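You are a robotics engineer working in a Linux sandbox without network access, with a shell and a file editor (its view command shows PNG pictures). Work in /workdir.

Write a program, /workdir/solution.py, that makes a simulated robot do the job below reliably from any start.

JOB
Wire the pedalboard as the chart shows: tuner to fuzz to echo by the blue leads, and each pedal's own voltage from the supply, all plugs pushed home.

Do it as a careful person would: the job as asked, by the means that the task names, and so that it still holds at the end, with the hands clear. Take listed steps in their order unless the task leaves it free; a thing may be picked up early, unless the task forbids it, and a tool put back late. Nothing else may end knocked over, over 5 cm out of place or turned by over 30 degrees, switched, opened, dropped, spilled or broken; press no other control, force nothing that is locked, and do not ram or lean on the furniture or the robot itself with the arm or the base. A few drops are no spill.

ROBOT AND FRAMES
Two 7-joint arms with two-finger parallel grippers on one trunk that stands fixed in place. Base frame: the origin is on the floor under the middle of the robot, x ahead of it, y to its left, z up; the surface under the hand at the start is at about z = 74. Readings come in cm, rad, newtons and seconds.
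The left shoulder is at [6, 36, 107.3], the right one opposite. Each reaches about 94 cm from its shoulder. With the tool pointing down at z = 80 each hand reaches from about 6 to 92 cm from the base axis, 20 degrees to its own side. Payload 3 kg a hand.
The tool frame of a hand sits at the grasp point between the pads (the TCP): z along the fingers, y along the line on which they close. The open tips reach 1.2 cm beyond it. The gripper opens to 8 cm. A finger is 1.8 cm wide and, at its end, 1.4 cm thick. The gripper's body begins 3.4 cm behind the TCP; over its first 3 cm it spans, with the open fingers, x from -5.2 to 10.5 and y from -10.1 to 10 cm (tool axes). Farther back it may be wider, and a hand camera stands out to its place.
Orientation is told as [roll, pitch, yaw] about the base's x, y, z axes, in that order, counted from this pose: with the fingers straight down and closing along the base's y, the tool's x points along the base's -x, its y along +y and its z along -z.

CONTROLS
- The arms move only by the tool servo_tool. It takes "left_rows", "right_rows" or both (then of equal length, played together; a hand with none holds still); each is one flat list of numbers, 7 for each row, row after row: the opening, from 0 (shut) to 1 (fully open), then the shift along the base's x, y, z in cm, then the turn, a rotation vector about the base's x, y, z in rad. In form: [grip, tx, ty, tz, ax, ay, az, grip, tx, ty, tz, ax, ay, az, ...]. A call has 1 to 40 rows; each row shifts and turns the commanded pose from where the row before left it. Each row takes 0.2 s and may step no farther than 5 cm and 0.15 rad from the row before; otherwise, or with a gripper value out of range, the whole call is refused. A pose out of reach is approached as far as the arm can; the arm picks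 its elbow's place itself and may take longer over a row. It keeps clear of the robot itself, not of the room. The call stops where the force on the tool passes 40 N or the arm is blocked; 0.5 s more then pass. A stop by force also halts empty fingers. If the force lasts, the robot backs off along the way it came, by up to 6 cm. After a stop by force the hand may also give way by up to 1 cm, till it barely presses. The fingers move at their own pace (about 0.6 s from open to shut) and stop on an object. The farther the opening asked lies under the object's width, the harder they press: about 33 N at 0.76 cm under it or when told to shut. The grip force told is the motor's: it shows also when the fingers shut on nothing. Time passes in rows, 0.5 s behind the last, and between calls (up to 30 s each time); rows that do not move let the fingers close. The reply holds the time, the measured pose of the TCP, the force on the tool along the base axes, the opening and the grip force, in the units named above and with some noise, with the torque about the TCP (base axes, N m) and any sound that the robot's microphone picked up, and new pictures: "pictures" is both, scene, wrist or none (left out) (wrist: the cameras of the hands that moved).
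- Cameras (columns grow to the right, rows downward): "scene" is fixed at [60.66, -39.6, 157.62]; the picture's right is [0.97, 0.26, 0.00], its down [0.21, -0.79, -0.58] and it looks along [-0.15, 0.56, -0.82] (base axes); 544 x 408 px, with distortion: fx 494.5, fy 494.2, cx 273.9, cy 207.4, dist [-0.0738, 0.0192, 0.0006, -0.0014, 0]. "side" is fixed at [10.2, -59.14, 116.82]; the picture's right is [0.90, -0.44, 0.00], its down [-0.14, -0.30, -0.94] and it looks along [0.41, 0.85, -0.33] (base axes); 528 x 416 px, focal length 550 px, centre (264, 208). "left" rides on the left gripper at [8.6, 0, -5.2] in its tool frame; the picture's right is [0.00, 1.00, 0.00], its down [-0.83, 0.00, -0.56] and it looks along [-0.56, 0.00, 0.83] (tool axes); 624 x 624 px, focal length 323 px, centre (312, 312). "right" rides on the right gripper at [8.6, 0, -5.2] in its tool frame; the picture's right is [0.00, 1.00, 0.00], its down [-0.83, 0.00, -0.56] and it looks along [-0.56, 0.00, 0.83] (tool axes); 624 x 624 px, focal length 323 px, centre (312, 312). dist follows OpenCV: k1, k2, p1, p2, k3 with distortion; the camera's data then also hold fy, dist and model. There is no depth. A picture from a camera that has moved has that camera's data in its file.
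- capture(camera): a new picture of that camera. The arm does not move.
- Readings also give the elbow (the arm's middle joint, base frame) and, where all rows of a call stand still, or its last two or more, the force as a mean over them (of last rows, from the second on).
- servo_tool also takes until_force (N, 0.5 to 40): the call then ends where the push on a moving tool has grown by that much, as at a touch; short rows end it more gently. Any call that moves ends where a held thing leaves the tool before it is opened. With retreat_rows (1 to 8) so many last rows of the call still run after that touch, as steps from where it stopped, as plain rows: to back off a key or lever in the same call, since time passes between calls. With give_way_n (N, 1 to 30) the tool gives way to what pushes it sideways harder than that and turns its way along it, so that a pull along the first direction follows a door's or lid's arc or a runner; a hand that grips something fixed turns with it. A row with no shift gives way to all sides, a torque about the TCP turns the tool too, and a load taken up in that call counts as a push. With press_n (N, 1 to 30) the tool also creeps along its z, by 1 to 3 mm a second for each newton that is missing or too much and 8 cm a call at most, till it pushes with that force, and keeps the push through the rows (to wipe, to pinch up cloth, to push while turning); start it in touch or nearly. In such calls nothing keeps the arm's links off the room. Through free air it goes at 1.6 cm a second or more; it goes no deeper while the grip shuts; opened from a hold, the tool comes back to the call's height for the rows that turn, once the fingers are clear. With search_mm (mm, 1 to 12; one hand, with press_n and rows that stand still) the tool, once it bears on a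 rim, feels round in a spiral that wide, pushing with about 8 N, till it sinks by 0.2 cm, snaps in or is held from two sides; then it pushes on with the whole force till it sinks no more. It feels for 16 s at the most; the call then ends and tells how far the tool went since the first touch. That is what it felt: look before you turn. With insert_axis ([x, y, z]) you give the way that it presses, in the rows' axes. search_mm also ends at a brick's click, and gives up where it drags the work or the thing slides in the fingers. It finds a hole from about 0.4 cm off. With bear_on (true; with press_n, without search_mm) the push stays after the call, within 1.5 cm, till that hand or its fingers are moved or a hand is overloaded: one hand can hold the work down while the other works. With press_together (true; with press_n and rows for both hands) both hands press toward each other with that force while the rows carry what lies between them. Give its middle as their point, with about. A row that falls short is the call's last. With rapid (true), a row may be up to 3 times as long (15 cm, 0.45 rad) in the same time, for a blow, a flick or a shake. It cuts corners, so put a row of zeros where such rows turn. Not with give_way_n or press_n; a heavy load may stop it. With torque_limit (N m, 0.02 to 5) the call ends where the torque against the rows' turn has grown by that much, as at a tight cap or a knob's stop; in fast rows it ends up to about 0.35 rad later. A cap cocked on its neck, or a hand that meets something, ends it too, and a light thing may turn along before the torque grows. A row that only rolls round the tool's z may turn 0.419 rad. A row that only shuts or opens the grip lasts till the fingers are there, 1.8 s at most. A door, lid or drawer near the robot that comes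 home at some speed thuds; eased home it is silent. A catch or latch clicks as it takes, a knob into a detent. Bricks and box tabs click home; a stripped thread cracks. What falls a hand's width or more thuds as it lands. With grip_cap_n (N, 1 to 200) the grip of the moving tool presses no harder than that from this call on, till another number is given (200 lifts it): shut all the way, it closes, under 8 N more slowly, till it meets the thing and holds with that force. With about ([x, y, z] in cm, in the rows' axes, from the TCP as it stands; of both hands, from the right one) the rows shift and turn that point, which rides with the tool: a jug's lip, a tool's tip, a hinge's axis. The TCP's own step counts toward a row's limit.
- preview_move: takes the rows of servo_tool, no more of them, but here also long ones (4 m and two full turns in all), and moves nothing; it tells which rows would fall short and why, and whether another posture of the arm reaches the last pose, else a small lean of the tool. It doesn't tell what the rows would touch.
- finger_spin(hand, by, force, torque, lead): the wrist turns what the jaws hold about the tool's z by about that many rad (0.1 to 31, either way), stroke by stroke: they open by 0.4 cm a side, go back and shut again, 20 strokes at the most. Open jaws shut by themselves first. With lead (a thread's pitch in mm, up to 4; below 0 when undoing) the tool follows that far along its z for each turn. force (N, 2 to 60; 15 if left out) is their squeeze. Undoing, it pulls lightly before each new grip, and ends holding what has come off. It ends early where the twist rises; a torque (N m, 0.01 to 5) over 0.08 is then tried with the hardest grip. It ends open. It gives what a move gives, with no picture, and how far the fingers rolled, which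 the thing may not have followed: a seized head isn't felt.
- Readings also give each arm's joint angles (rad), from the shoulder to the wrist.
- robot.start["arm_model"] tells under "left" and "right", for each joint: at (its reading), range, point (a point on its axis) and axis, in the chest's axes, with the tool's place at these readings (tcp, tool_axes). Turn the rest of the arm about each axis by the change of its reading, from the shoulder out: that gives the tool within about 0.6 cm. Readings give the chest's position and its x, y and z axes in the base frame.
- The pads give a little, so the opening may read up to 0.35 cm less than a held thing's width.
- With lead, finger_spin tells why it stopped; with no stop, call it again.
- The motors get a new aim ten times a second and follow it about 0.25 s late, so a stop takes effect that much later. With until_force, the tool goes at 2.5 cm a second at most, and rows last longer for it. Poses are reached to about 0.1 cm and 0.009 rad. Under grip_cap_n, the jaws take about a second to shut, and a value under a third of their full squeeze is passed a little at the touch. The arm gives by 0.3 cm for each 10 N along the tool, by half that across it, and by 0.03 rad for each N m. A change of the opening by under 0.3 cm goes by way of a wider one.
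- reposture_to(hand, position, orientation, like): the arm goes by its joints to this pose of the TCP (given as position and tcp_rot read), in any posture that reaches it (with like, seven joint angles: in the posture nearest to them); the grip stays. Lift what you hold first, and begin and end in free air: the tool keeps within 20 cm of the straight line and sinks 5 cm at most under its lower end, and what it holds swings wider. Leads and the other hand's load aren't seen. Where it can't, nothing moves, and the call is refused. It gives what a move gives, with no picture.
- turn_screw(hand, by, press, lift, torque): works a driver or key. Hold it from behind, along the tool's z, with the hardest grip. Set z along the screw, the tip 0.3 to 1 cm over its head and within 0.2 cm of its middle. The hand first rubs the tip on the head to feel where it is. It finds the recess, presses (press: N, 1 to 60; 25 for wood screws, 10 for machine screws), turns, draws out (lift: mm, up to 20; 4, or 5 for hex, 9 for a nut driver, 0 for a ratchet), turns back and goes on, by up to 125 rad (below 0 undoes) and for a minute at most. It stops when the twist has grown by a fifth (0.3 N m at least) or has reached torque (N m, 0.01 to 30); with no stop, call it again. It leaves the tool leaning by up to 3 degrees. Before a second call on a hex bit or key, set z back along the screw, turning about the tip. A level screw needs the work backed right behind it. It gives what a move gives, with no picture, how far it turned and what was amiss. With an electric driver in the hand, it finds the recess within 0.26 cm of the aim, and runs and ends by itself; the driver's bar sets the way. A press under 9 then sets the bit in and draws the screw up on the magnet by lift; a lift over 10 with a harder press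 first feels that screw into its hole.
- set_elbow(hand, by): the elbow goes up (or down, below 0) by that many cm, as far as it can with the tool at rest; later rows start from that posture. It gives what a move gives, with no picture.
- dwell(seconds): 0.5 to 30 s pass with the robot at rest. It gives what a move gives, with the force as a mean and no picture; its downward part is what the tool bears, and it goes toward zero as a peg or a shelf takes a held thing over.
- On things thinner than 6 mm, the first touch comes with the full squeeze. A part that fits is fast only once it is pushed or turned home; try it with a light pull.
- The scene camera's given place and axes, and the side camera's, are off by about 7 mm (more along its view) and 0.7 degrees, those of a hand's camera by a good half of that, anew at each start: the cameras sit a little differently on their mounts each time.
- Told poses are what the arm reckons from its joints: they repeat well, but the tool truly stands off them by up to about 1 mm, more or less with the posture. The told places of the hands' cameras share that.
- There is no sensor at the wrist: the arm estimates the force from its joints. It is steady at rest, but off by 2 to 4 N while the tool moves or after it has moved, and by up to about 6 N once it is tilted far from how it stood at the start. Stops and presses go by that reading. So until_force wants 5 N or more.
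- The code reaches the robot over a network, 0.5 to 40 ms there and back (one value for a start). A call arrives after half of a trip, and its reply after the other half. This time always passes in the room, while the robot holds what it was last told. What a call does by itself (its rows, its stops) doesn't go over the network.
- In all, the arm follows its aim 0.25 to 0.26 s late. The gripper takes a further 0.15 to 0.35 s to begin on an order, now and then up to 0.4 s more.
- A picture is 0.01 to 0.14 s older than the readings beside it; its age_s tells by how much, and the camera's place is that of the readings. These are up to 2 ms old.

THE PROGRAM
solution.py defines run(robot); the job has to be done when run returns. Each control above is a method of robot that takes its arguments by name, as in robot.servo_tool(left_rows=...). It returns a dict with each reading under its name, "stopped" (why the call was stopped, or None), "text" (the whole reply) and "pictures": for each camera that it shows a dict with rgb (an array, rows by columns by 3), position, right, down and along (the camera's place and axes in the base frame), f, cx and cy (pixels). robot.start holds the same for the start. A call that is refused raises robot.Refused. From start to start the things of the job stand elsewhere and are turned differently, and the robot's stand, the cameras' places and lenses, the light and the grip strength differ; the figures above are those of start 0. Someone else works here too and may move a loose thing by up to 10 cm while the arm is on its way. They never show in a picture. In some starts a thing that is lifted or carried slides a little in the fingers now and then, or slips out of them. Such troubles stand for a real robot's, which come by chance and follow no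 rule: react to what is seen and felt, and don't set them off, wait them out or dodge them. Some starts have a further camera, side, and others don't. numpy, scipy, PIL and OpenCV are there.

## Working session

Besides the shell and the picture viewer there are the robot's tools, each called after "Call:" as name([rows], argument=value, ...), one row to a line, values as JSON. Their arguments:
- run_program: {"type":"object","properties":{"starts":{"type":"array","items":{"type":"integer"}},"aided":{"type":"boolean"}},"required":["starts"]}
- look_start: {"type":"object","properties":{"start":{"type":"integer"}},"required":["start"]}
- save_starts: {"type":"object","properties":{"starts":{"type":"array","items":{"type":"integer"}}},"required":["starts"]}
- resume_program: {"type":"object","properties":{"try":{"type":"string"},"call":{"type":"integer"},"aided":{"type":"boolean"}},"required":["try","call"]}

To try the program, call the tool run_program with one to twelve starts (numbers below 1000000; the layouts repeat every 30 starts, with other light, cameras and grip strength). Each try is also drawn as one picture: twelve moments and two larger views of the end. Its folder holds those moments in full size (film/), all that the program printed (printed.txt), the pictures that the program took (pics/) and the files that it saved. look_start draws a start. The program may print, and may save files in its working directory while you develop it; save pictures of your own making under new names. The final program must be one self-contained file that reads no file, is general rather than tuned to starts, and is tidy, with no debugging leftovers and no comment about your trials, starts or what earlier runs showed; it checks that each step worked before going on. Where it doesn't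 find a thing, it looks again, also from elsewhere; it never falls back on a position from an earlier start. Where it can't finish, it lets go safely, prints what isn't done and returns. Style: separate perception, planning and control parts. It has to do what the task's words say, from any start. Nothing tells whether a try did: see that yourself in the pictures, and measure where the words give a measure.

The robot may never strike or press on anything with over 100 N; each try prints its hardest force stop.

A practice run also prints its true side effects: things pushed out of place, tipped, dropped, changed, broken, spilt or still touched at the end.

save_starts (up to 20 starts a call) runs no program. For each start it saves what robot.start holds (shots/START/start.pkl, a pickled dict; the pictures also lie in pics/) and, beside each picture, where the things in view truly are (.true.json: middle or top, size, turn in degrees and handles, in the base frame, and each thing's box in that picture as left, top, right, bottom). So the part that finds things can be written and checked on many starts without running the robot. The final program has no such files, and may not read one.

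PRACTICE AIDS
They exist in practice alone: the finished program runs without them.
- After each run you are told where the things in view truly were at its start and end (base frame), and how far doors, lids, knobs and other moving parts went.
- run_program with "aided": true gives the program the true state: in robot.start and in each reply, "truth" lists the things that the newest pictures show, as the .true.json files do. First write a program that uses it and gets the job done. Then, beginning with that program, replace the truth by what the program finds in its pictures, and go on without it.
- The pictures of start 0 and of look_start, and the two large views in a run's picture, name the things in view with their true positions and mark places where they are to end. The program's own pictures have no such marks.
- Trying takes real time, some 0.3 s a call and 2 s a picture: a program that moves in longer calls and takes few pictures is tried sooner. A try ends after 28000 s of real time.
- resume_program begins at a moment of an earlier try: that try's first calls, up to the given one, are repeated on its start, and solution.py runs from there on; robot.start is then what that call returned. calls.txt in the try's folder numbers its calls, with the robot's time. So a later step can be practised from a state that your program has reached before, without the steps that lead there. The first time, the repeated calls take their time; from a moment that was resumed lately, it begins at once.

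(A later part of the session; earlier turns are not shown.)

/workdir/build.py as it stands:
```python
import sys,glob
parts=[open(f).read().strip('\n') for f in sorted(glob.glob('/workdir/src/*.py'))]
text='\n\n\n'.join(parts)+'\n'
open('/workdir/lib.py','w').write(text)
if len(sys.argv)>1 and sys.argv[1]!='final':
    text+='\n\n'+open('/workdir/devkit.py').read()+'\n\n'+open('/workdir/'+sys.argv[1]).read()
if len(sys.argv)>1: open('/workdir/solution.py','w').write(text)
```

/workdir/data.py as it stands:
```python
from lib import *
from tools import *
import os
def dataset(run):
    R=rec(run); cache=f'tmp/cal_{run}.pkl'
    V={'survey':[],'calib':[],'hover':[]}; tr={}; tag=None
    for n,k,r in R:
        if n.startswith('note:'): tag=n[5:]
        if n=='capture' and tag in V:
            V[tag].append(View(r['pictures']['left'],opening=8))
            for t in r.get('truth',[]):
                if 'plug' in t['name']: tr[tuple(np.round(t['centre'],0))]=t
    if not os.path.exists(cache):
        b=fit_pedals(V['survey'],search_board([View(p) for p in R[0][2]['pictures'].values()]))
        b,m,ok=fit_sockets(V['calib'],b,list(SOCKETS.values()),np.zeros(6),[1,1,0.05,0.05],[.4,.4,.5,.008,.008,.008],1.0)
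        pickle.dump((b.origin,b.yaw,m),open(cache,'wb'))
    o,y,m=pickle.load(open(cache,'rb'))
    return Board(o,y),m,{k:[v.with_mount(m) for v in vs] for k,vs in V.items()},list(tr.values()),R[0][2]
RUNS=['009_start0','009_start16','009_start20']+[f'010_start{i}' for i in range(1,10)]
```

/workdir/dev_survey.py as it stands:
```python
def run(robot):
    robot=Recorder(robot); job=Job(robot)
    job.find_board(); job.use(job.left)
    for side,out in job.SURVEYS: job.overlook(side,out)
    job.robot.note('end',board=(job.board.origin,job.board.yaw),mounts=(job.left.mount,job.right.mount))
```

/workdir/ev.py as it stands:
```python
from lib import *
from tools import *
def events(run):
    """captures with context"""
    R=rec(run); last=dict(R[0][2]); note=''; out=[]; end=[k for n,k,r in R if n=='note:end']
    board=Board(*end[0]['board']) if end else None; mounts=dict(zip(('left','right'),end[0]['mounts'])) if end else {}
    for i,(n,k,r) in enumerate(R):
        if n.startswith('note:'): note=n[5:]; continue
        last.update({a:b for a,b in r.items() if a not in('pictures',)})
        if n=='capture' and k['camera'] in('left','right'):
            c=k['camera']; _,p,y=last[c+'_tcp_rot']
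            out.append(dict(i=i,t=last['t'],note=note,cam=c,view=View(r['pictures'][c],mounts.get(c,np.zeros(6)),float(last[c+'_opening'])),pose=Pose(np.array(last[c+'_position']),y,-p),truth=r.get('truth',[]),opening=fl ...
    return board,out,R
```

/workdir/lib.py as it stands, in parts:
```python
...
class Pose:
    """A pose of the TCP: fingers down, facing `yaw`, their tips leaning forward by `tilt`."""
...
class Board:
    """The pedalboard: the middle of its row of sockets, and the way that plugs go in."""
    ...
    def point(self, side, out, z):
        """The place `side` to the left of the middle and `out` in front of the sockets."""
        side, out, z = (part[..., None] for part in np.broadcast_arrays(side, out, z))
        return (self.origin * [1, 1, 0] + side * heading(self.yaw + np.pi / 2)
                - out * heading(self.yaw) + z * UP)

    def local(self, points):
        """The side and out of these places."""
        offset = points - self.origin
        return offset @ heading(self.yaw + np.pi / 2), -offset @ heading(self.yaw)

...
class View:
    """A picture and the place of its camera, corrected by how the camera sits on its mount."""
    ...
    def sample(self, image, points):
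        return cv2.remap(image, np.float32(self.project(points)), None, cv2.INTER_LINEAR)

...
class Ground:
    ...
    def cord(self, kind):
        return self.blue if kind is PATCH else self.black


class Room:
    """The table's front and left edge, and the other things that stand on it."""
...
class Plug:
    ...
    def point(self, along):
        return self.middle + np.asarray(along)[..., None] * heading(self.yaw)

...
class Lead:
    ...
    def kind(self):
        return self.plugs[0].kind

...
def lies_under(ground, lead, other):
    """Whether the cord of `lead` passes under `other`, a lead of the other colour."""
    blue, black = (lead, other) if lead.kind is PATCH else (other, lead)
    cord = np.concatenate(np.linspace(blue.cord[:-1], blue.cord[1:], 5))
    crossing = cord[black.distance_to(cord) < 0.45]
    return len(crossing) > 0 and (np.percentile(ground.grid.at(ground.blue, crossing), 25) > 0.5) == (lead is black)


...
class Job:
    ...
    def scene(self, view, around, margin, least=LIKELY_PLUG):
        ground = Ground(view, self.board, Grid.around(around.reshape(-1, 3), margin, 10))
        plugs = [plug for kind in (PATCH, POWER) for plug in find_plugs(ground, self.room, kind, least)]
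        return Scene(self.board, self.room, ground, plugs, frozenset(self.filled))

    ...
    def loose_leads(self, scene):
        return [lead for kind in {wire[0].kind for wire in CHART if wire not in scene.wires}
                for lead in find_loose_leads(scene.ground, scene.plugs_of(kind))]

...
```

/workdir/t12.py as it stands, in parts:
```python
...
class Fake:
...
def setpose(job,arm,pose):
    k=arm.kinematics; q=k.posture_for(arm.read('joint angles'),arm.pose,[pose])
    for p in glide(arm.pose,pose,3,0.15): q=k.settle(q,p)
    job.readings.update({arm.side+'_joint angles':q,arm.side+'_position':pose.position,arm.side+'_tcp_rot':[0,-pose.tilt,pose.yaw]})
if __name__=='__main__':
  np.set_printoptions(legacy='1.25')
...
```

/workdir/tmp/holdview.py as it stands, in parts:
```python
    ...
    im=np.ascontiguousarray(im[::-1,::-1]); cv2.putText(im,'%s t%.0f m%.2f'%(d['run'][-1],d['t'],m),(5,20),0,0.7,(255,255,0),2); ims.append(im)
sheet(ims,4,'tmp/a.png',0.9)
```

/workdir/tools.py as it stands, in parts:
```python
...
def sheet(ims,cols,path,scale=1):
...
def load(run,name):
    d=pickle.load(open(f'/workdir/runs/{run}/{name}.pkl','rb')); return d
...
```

Call:
run_program(starts=[11,14,15,19,21,23,25,26,29], aided=true)

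```text
start 11: the program ran to its end; ended at 22 s after 24 calls; force stops 0; side effects: none; picture: runs/018_start11/film.png
truly, at the start (base frame, cm): blue patch lead middle [51.4, 22.2, 74.6]; patch plug middle [47.7, 33.1, 74.7], turned 9.0 degrees; patch plug middle [51.8, 33.8, 74.7], turned 8.0 degrees; blue patch lead middle [61.2, 4.5, 74.3]; patch plug middle [62.5, -7.0, 74.7], turned 176.0 degrees; patch plug middle [58.3, -6.7, 74.7], turned 176.0 degrees; black power lead middle [55.3, 14.8, 74.3]; power plug middle [58.5, 24.3, 74.6], turned -33.0 degrees; power plug middle [60.9, 23.7, 74.5], turned -22.0 degrees; black power lead middle [47.9, -0.4, 74.3]; power plug middle [51.7, -10.2, 74.5], turned -170.0 degrees; power plug middle [47.6, -10.9, 74.5], turned -170.0 degrees; door lever middle [33.9, 55.1, 102.1], turned to -0.0 degrees (shut 0.0, open 40.0); rectifier valve middle [69.2, -18.4, 79.4], turned -65.0 degrees; small valve middle [63.4, -18.4, 78.2], turned -30.0 degrees; small valve middle [63.4, -23.6, 78.2], turned -70.0 degrees
truly, at the end (base frame, cm): blue patch lead middle [51.4, 22.2, 74.6]; patch plug middle [47.7, 33.1, 74.7], turned 9.0 degrees; patch plug middle [51.8, 33.8, 74.7], turned 8.0 degrees; blue patch lead middle [61.2, 4.5, 74.3]; patch plug middle [62.5, -7.0, 74.7], turned 176.0 degrees; patch plug middle [58.3, -6.7, 74.7], turned 176.0 degrees; black power lead middle [55.3, 14.8, 74.3]; power plug middle [58.5, 24.3, 74.6], turned -33.0 degrees; power plug middle [60.9, 23.7, 74.5], turned -22.0 degrees; black power lead middle [47.9, -0.4, 74.3]; power plug middle [51.7, -10.2, 74.5], turned -170.0 degrees; power plug middle [47.6, -10.9, 74.5], turned -170.0 degrees; fuse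 middle [57.5, -18.4, 76.0], turned -90.0 degrees; small valve middle [63.4, -18.4, 78.2], turned -30.0 degrees; rectifier valve middle [69.2, -18.4, 79.4], turned -65.0 degrees; pedalboard middle [72.3, 13.1, 77.9], turned -93.0 degrees
truly, parts that move: door lever turns from 0 (shut) to 40 (open) degrees: -0 at the start, -0 to -0 on the way, -0 at the end

start 14: the program ran to its end; ended at 25 s after 25 calls; force stops 0; side effects: none; picture: runs/018_start14/film.png
truly, at the start (base frame, cm): blue patch lead middle [51.8, 15.6, 74.3]; patch plug middle [49.0, 26.8, 74.7], turned 3.0 degrees; patch plug middle [53.2, 27.1, 74.7], turned 3.0 degrees; blue patch lead middle [69.0, 15.7, 74.3]; patch plug middle [65.7, 4.7, 74.7], turned 153.0 degrees; patch plug middle [62.0, 6.6, 74.7], turned 153.0 degrees; black power lead middle [63.6, 24.4, 74.3]; power plug middle [61.0, 34.5, 74.5], turned 3.0 degrees; power plug middle [65.2, 34.7, 74.5], turned 3.0 degrees; black power lead middle [63.5, 4.6, 74.5]; power plug middle [62.5, -5.6, 74.5], turned 165.0 degrees; power plug middle [58.4, -4.5, 74.5], turned 165.0 degrees; door lever middle [33.9, 60.1, 102.1], turned to -0.0 degrees (shut 0.0, open 40.0); small valve middle [63.4, -13.4, 78.2], turned -30.0 degrees; fuse middle [57.5, -13.4, 76.0], turned -90.0 degrees; rectifier valve middle [69.2, -13.4, 79.4], turned -65.0 degrees
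truly, at the end (base frame, cm): blue patch lead middle [51.8, 15.6, 74.3]; patch plug middle [49.0, 26.8, 74.7], turned 3.0 degrees; patch plug middle [53.2, 27.1, 74.7], turned 3.0 degrees; blue patch lead middle [69.0, 15.7, 74.3]; patch plug middle [65.7, 4.7, 74.7], turned 153.0 degrees; patch plug middle [62.0, 6.6, 74.7], turned 153.0 degrees; black power lead middle [63.6, 24.4, 74.3]; power plug middle [61.0, 34.5, 74.5], turned 3.0 degrees; power plug middle [65.2, 34.7, 74.5], turned 3.0 degrees; black power lead middle [63.5, 4.6, 74.5]; power plug middle [62.5, -5.6, 74.5], turned 165.0 degrees; power plug middle [58.4, -4.5, 74.5], turned 165.0 degrees; small valve middle [63.4, -13.4, 78.2], turned -30.0 degrees; rectifier valve middle [69.2, -13.4, 79.4], turned -65.0 degrees; fuse middle [57.5, -13.4, 76.0], turned -90.0 degrees; pedalboard middle [77.9, 21.1, 77.9], turned -90.0 degrees
truly, parts that move: door lever turns from 0 (shut) to 40 (open) degrees: -0 at the start, -0 to -0 on the way, -0 at the end

start 15: the program ran to its end; ended at 26 s after 25 calls; force stops 0; side effects: none; picture: runs/018_start15/film.png
truly, at the start (base frame, cm): blue patch lead middle [53.0, 27.9, 74.3]; patch plug middle [49.1, 38.7, 74.7], turned 9.0 degrees; patch plug middle [53.3, 39.4, 74.7], turned 9.0 degrees; blue patch lead middle [54.5, 11.4, 74.3]; patch plug middle [63.2, 3.8, 74.7], turned -142.0 degrees; patch plug middle [59.9, 1.2, 74.7], turned -141.0 degrees; black power lead middle [62.2, 26.4, 74.3]; power plug middle [63.3, 36.8, 74.5], turned -18.0 degrees; power plug middle [67.3, 35.5, 74.5], turned -18.0 degrees; black power lead middle [47.3, 21.5, 74.3]; power plug middle [54.9, 13.7, 74.6], turned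 -147.0 degrees; power plug middle [48.2, 10.7, 74.5], turned -162.0 degrees; door lever middle [33.9, 60.1, 102.1], turned to -0.0 degrees (shut 0.0, open 40.0); fuse middle [57.5, -13.4, 76.0], turned -90.0 degrees; small valve middle [63.4, -13.4, 78.2], turned -30.0 degrees; pilot bulb middle [57.5, -18.6, 76.5], turned -90.0 degrees
truly, at the end (base frame, cm): blue patch lead middle [53.0, 27.9, 74.3]; patch plug middle [49.1, 38.7, 74.7], turned 9.0 degrees; patch plug middle [53.3, 39.4, 74.7], turned 9.0 degrees; blue patch lead middle [54.5, 11.4, 74.3]; patch plug middle [63.2, 3.8, 74.7], turned -142.0 degrees; patch plug middle [59.9, 1.2, 74.7], turned -141.0 degrees; black power lead middle [62.2, 26.4, 74.3]; power plug middle [63.3, 36.8, 74.5], turned -18.0 degrees; power plug middle [67.3, 35.5, 74.5], turned -18.0 degrees; black power lead middle [47.3, 21.5, 74.3]; power plug middle [54.9, 13.7, 74.6], turned -147.0 degrees; power plug middle [48.2, 10.7, 74.5], turned -162.0 degrees; small valve middle [63.4, -13.4, 78.2], turned -30.0 degrees; rectifier valve middle [69.2, -13.4, 79.4], turned -65.0 degrees; fuse middle [57.5, -13.4, 76.0], turned -90.0 degrees; small valve middle [63.4, -18.6, 78.2], turned -70.0 degrees
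truly, parts that move: door lever turns from 0 (shut) to 40 (open) degrees: -0 at the start, -0 to -0 on the way, -0 at the end

start 19: the program ran to its end; ended at 22 s after 23 calls; force stops 0; side effects: none; picture: runs/018_start19/film.png
truly, at the start (base frame, cm): blue patch lead middle [60.0, 14.0, 74.5]; patch plug middle [56.1, 25.1, 74.7], turned 8.0 degrees; patch plug middle [60.1, 25.4, 74.7], turned 10.0 degrees; blue patch lead middle [65.0, 5.4, 74.5]; patch plug middle [66.3, -6.2, 74.7], turned 178.0 degrees; patch plug middle [62.0, -5.6, 74.7], turned 176.0 degrees; black power lead middle [64.6, 23.7, 74.3]; power plug middle [62.8, 34.0, 74.5], turned -2.0 degrees; power plug middle [67.0, 33.8, 74.5], turned -2.0 degrees; black power lead middle [55.4, 14.5, 74.4]; power plug middle [57.3, 4.9, 74.6], turned 174.0 degrees; power plug middle [53.8, 3.7, 74.5], turned -176.0 degrees; door lever middle [38.9, 55.1, 102.1], turned to -0.0 degrees (shut 0.0, open 40.0); rectifier valve middle [74.2, -18.4, 79.4], turned -65.0 degrees; small valve middle [68.4, -18.4, 78.2], turned -30.0 degrees; small valve middle [68.4, -23.6, 78.2], turned -70.0 degrees
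truly, at the end (base frame, cm): blue patch lead middle [60.0, 14.0, 74.5]; patch plug middle [56.1, 25.1, 74.7], turned 8.0 degrees; patch plug middle [60.1, 25.4, 74.7], turned 10.0 degrees; blue patch lead middle [65.0, 5.4, 74.5]; patch plug middle [66.3, -6.2, 74.7], turned 178.0 degrees; patch plug middle [62.0, -5.6, 74.7], turned 176.0 degrees; black power lead middle [64.6, 23.7, 74.3]; power plug middle [62.8, 34.0, 74.5], turned -2.0 degrees; power plug middle [67.0, 33.8, 74.5], turned -2.0 degrees; black power lead middle [55.4, 14.5, 74.4]; power plug middle [57.3, 4.9, 74.6], turned 174.0 degrees; power plug middle [53.8, 3.7, 74.5], turned -176.0 degrees; small valve middle [68.4, -18.4, 78.2], turned -30.0 degrees; fuse middle [62.5, -18.4, 76.0], turned -90.0 degrees; rectifier valve middle [74.2, -18.4, 79.4], turned -65.0 degrees; pilot bulb middle [62.5, -23.6, 76.5], turned -90.0 degrees
truly, parts that move: door lever turns from 0 (shut) to 40 (open) degrees: -0 at the start, -0 to -0 on the way, -0 at the end

start 21: the program ran to its end; ended at 31 s after 28 calls; force stops 0; side effects: none; picture: runs/018_start21/film.png
truly, at the start (base frame, cm): blue patch lead middle [39.8, 25.4, 74.3]; patch plug middle [39.3, 36.9, 74.7], turned -8.0 degrees; patch plug middle [43.5, 36.3, 74.7], turned -8.0 degrees; blue patch lead middle [48.9, 4.0, 74.3]; patch plug middle [51.4, -7.3, 74.7], turned -178.0 degrees; patch plug middle [47.2, -7.4, 74.7], turned -178.0 degrees; black power lead middle [39.8, 23.0, 74.7]; power plug middle [46.2, 29.6, 74.6], turned 148.0 degrees; power plug middle [48.6, 28.9, 74.6], turned 118.0 degrees; black power lead middle [39.8, 2.3, 74.3]; power plug middle [43.6, -6.3, 74.5],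 turned -176.0 degrees; power plug middle [39.5, -9.1, 74.5], turned -174.0 degrees; small valve middle [53.4, -18.4, 78.2], turned -30.0 degrees; fuse middle [47.5, -18.4, 76.0], turned -90.0 degrees; door lever middle [23.9, 55.1, 102.1], turned to -0.0 degrees (shut 0.0, open 40.0); rectifier valve middle [59.2, -18.4, 79.4], turned -65.0 degrees
truly, at the end (base frame, cm): blue patch lead middle [39.8, 25.4, 74.3]; patch plug middle [39.3, 36.9, 74.7], turned -8.0 degrees; patch plug middle [43.5, 36.3, 74.7], turned -8.0 degrees; blue patch lead middle [48.9, 4.0, 74.3]; patch plug middle [51.4, -7.3, 74.7], turned -178.0 degrees; patch plug middle [47.2, -7.4, 74.7], turned -178.0 degrees; black power lead middle [39.8, 23.0, 74.7]; power plug middle [46.2, 29.6, 74.6], turned 148.0 degrees; power plug middle [48.6, 28.9, 74.6], turned 118.0 degrees; black power lead middle [39.8, 2.3, 74.3]; power plug middle [43.6, -6.3, 74.5], turned -176.0 degrees; power plug middle [39.5, -9.1, 74.5], turned -174.0 degrees; pedalboard middle [62.3, 17.4, 77.9], turned -94.0 degrees; fuse middle [47.5, -18.4, 76.0], turned -90.0 degrees; small valve middle [53.4, -18.4, 78.2], turned -30.0 degrees; small valve middle [53.4, -23.6, 78.2], turned -70.0 degrees
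truly, parts that move: door lever turns from 0 (shut) to 40 (open) degrees: -0 at the start, -0 to -0 on the way, -0 at the end

start 23: the program ran to its end; ended at 25 s after 24 calls; force stops 0; side effects: none; picture: runs/018_start23/film.png
truly, at the start (base frame, cm): blue patch lead middle [51.7, 14.6, 74.4]; patch plug middle [51.1, 26.2, 74.7], turned -8.0 degrees; patch plug middle [55.4, 25.5, 74.7], turned -8.0 degrees; blue patch lead middle [64.6, 9.5, 74.3]; patch plug middle [61.7, -1.6, 74.7], turned 156.0 degrees; patch plug middle [57.9, 0.2, 74.7], turned 154.0 degrees; black power lead middle [54.8, 24.4, 74.3]; power plug middle [54.8, 34.9, 74.5], turned -11.0 degrees; power plug middle [58.9, 34.0, 74.5], turned -12.0 degrees; black power lead middle [66.5, -0.5, 74.3]; power plug middle [65.7, -10.9, 74.5], turned 164.0 degrees; power plug middle [61.6, -9.7, 74.5], turned 164.0 degrees; door lever middle [33.9, 55.1, 102.1], turned to -0.0 degrees (shut 0.0, open 40.0); fuse middle [57.5, -18.4, 76.0], turned -90.0 degrees; small valve middle [63.4, -18.4, 78.2], turned -30.0 degrees; pilot bulb middle [57.5, -23.6, 76.5], turned -90.0 degrees
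truly, at the end (base frame, cm): blue patch lead middle [51.7, 14.6, 74.4]; patch plug middle [51.1, 26.2, 74.7], turned -8.0 degrees; patch plug middle [55.4, 25.5, 74.7], turned -8.0 degrees; blue patch lead middle [64.6, 9.5, 74.3]; patch plug middle [61.7, -1.6, 74.7], turned 156.0 degrees; patch plug middle [57.9, 0.2, 74.7], turned 154.0 degrees; black power lead middle [54.8, 24.4, 74.3]; power plug middle [54.8, 34.9, 74.5], turned -11.0 degrees; power plug middle [58.9, 34.0, 74.5], turned -12.0 degrees; black power lead middle [66.5, -0.5, 74.3]; power plug middle [65.7, -10.9, 74.5], turned 164.0 degrees; power plug middle [61.6, -9.7, 74.5], turned 164.0 degrees; small valve middle [63.4, -18.4, 78.2], turned -30.0 degrees; fuse middle [57.5, -18.4, 76.0], turned -90.0 degrees; rectifier valve middle [69.2, -18.4, 79.4], turned -65.0 degrees; pedalboard middle [75.0, 17.1, 77.9], turned -90.0 degrees
truly, parts that move: door lever turns from 0 (shut) to 40 (open) degrees: -0 at the start, -0 to -0 on the way, -0 at the end

start 25: the program ran to its end; ended at 24 s after 24 calls; force stops 0; side effects: none; picture: runs/018_start25/film.png
truly, at the start (base frame, cm): blue patch lead middle [53.1, 9.5, 74.3]; patch plug middle [49.9, 20.6, 74.7], turned 5.0 degrees; patch plug middle [54.1, 21.1, 74.7], turned 5.0 degrees; blue patch lead middle [62.8, 9.6, 74.4]; patch plug middle [62.7, -1.8, 74.7], turned 169.0 degrees; patch plug middle [58.5, -1.2, 74.7], turned 169.0 degrees; black power lead middle [63.0, 22.6, 74.3]; power plug middle [56.4, 31.0, 74.5], turned 32.0 degrees; power plug middle [60.3, 32.5, 74.5], turned 26.0 degrees; black power lead middle [50.2, 9.2, 74.4]; power plug middle [50.6, -1.0, 74.6], turned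 168.0 degrees; power plug middle [47.2, -0.9, 74.5], turned 175.0 degrees; door lever middle [33.9, 55.1, 102.1], turned to -0.0 degrees (shut 0.0, open 40.0); rectifier valve middle [69.2, -18.4, 79.4], turned -65.0 degrees; small valve middle [63.4, -18.4, 78.2], turned -30.0 degrees; small valve middle [63.4, -23.6, 78.2], turned -70.0 degrees
truly, at the end (base frame, cm): blue patch lead middle [53.1, 9.5, 74.3]; patch plug middle [49.9, 20.6, 74.7], turned 5.0 degrees; patch plug middle [54.1, 21.1, 74.7], turned 5.0 degrees; blue patch lead middle [62.8, 9.6, 74.4]; patch plug middle [62.7, -1.8, 74.7], turned 169.0 degrees; patch plug middle [58.5, -1.2, 74.7], turned 169.0 degrees; black power lead middle [63.0, 22.6, 74.3]; power plug middle [56.4, 31.0, 74.5], turned 32.0 degrees; power plug middle [60.3, 32.5, 74.5], turned 26.0 degrees; black power lead middle [50.2, 9.2, 74.4]; power plug middle [50.6, -1.0, 74.6], turned 168.0 degrees; power plug middle [47.2, -0.9, 74.5], turned 175.0 degrees; small valve middle [63.4, -18.4, 78.2], turned -30.0 degrees; fuse middle [57.5, -18.4, 76.0], turned -90.0 degrees; rectifier valve middle [69.2, -18.4, 79.4], turned -65.0 degrees; pedalboard middle [74.6, 13.6, 77.9], turned -95.0 degrees
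truly, parts that move: door lever turns from 0 (shut) to 40 (open) degrees: -0 at the start, -0 to -0 on the way, -0 at the end

start 26: the program ran to its end; ended at 21 s after 23 calls; force stops 0; side effects: none; picture: runs/018_start26/film.png
truly, at the start (base frame, cm): blue patch lead middle [59.7, 21.6, 74.7]; patch plug middle [54.9, 31.6, 74.7], turned 20.0 degrees; patch plug middle [58.7, 33.3, 74.7], turned 20.0 degrees; blue patch lead middle [64.8, 4.0, 74.3]; patch plug middle [67.5, -7.3, 74.7], turned -176.0 degrees; patch plug middle [63.4, -7.4, 74.7], turned -178.0 degrees; black power lead middle [59.4, 14.7, 74.5]; power plug middle [63.1, 25.2, 74.5], turned -29.0 degrees; power plug middle [67.2, 21.2, 74.5], turned -34.0 degrees; black power lead middle [57.2, 11.0, 74.3]; power plug middle [56.3, 1.4, 74.5], turned 159.0 degrees; power plug middle [54.6, 0.5, 74.5], turned 174.0 degrees; door lever middle [38.9, 55.1, 102.1], turned to -0.0 degrees (shut 0.0, open 40.0); rectifier valve middle [74.2, -18.4, 79.4], turned -65.0 degrees; small valve middle [68.4, -18.4, 78.2], turned -30.0 degrees; small valve middle [68.4, -23.6, 78.2], turned -70.0 degrees
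truly, at the end (base frame, cm): blue patch lead middle [59.7, 21.6, 74.7]; patch plug middle [54.9, 31.6, 74.7], turned 20.0 degrees; patch plug middle [58.7, 33.3, 74.7], turned 20.0 degrees; blue patch lead middle [64.8, 4.0, 74.3]; patch plug middle [67.5, -7.3, 74.7], turned -176.0 degrees; patch plug middle [63.4, -7.4, 74.7], turned -178.0 degrees; black power lead middle [59.4, 14.7, 74.5]; power plug middle [63.1, 25.2, 74.5], turned -29.0 degrees; power plug middle [67.2, 21.2, 74.5], turned -34.0 degrees; black power lead middle [57.2, 11.0, 74.3]; power plug middle [56.3, 1.4, 74.5], turned 159.0 degrees; power plug middle [54.6, 0.5, 74.5], turned 174.0 degrees; small valve middle [68.4, -18.4, 78.2], turned -30.0 degrees; fuse middle [62.5, -18.4, 76.0], turned -90.0 degrees; rectifier valve middle [74.2, -18.4, 79.4], turned -65.0 degrees; pilot bulb middle [62.5, -23.6, 76.5], turned -90.0 degrees
truly, parts that move: door lever turns from 0 (shut) to 40 (open) degrees: -0 at the start, -0 to -0 on the way, -0 at the end

start 29: the program ran to its end; ended at 23 s after 24 calls; force stops 0; side effects: none; picture: runs/018_start29/film.png
truly, at the start (base frame, cm): blue patch lead middle [59.4, 18.5, 74.5]; patch plug middle [55.1, 29.3, 74.7], turned 12.0 degrees; patch plug middle [59.0, 29.8, 74.7], turned 12.0 degrees; blue patch lead middle [64.1, 12.2, 74.4]; patch plug middle [66.7, 0.9, 74.7], turned -178.0 degrees; patch plug middle [62.5, 0.8, 74.7], turned -179.0 degrees; black power lead middle [64.7, 27.0, 74.3]; power plug middle [63.0, 37.4, 74.5], turned -2.0 degrees; power plug middle [67.2, 37.2, 74.5], turned -2.0 degrees; black power lead middle [57.6, 4.3, 74.3]; power plug middle [57.9, -6.2, 74.5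], turned 170.0 degrees; power plug middle [53.8, -5.5, 74.5], turned 170.0 degrees; door lever middle [38.9, 60.1, 102.1], turned to -0.0 degrees (shut 0.0, open 40.0); rectifier valve middle [74.2, -13.4, 79.4], turned -65.0 degrees; small valve middle [68.4, -13.4, 78.2], turned -30.0 degrees; small valve middle [68.4, -18.6, 78.2], turned -70.0 degrees
truly, at the end (base frame, cm): blue patch lead middle [59.4, 18.5, 74.5]; patch plug middle [55.1, 29.3, 74.7], turned 12.0 degrees; patch plug middle [59.0, 29.8, 74.7], turned 12.0 degrees; blue patch lead middle [64.1, 12.2, 74.4]; patch plug middle [66.7, 0.9, 74.7], turned -178.0 degrees; patch plug middle [62.5, 0.8, 74.7], turned -179.0 degrees; black power lead middle [64.7, 27.0, 74.3]; power plug middle [63.0, 37.4, 74.5], turned -2.0 degrees; power plug middle [67.2, 37.2, 74.5], turned -2.0 degrees; black power lead middle [57.6, 4.3, 74.3]; power plug middle [57.9, -6.2, 74.5], turned 170.0 degrees; power plug middle [53.8, -5.5, 74.5], turned 170.0 degrees; small valve middle [68.4, -13.4, 78.2], turned -30.0 degrees; rectifier valve middle [74.2, -13.4, 79.4], turned -65.0 degrees; fuse middle [62.5, -13.4, 76.0], turned -90.0 degrees; pedalboard middle [78.7, 21.8, 77.9], turned -81.0 degrees
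truly, parts that move: door lever turns from 0 (shut) to 40 (open) degrees: -0 at the start, -0 to -0 on the way, -0 at the end
```

```bash
cd /workdir && cat > firsts.py <<'E'
from t12 import *
from ev import events
import pickle,os
def _make():
    out={}
    for run in RUNS:
        b,m,V,T,s=dataset(run); out[int(run.split('start')[1])]=((b.origin,b.yaw),[(v.picture,m,v.opening) for v in (V['survey'][1],V['survey'][0],V['survey'][2])],{k:v for k,v in s.items() if k!='pictures'})
    for n in (11,14,15,19,21,23,25,26,29):
        b,E,R=events('018_start%d'%n); m=[k for a,k,r in R if a=='note:end'][0]['mounts'][0]
        out[n]=((b.origin,b.yaw),[(e['view'].picture,m,e['opening']) for e in E[-3:]],{k:v for k,v in R[0][2].items() if k!='pictures'})
    pickle.dump(out,open('/workdir/tmp/firsts.pkl','wb'))
if not os.path.exists('/workdir/tmp/firsts.pkl'): _make()
FIRSTS=pickle.load(open('/workdir/tmp/firsts.pkl','rb'))
def first(n):
    b,V,s=FIRSTS[n]; b=Board(*b); V=[View(*v) for v in V]; job=Job(Fake(s)); job.board=b; job.room=Room(V,b)
    setpose(job,job.right,Pose(np.array([42,-32,111.]),0.)); setpose(job,job.left,Pose(b.point(0,12,101),b.yaw,-0.15))
    def surveys():
        for v in V: yield job.scene(v,b.point([-38,38],[[0],[30]],0),1.0)
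    job.surveys=surveys
    return job
E
cat > tmp/leads.py <<'E'
import sys; sys.path.insert(0,'/workdir')
from firsts import *
from multiprocessing import Pool
def draw(job,sc,leads,label):
    b=job.board; S,O=np.meshgrid(np.arange(34,-34,-0.11),np.arange(-2,27,0.11)); v=sc.ground.view
    im=np.uint8(255*(v.sample(v.rgb,b.point(S,O,74.6))/255)**0.7)
    f=lambda p:(int((34-b.local(np.r_[p[:2],0])[0])/0.11),int((b.local(np.r_[p[:2],0])[1]+2)/0.11))
    for p in sc.plugs:
        cv2.arrowedLine(im,f(p.middle),f(p.point(p.kind.tip+1.5)),(255,0,0),1); cv2.putText(im,'%.0f'%(100*p.quality),f(p.point(p.kind.tip+2.5)),0,0.4,(255,255,255),1)
    for l,c in zip(leads,[(0,255,0),(255,255,0),(255,0,255),(0,255,255),(255,128,0),(255,255,255)]*2):
        for q in l.cord[::2]: cv2.circle(im,f(q),1,c,-1)
        for p in l.plugs: cv2.circle(im,f(p.middle),4,c,1 if len(l.plugs)==1 else -1)
    cv2.putText(im,label,(5,20),0,0.6,(255,255,0),2); return im
def one(n):
    job=first(n); sights=[]
    for sc in job.surveys():
        leads=job.loose_leads(sc); sights.append((sum(len(l.plugs)==2 for l in leads),sc,leads))
        if sights[-1][0]>=4: break
    _,sc,leads=max(sights,key=lambda s:s[0])
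    cov=['%d<%d'%(i,j) for i,a in enumerate(leads) for j,c in enumerate(leads) if a.kind is not c.kind and lies_under(sc.ground,a,c)]
    return draw(job,sc,leads,'%d %s %s'%(n,[s[0] for s in sights],' '.join(cov)))
if __name__=='__main__':
    with Pool(2) as p: sheet(p.map(one,[int(a) for a in sys.argv[1:]] or sorted(FIRSTS)),3,'tmp/a.png',1.0)
E
python build.py; python tmp/leads.py 11 14 15 19 21 23 25 26 29 0 4 6 16 3 20
```

```text
(no output)
```

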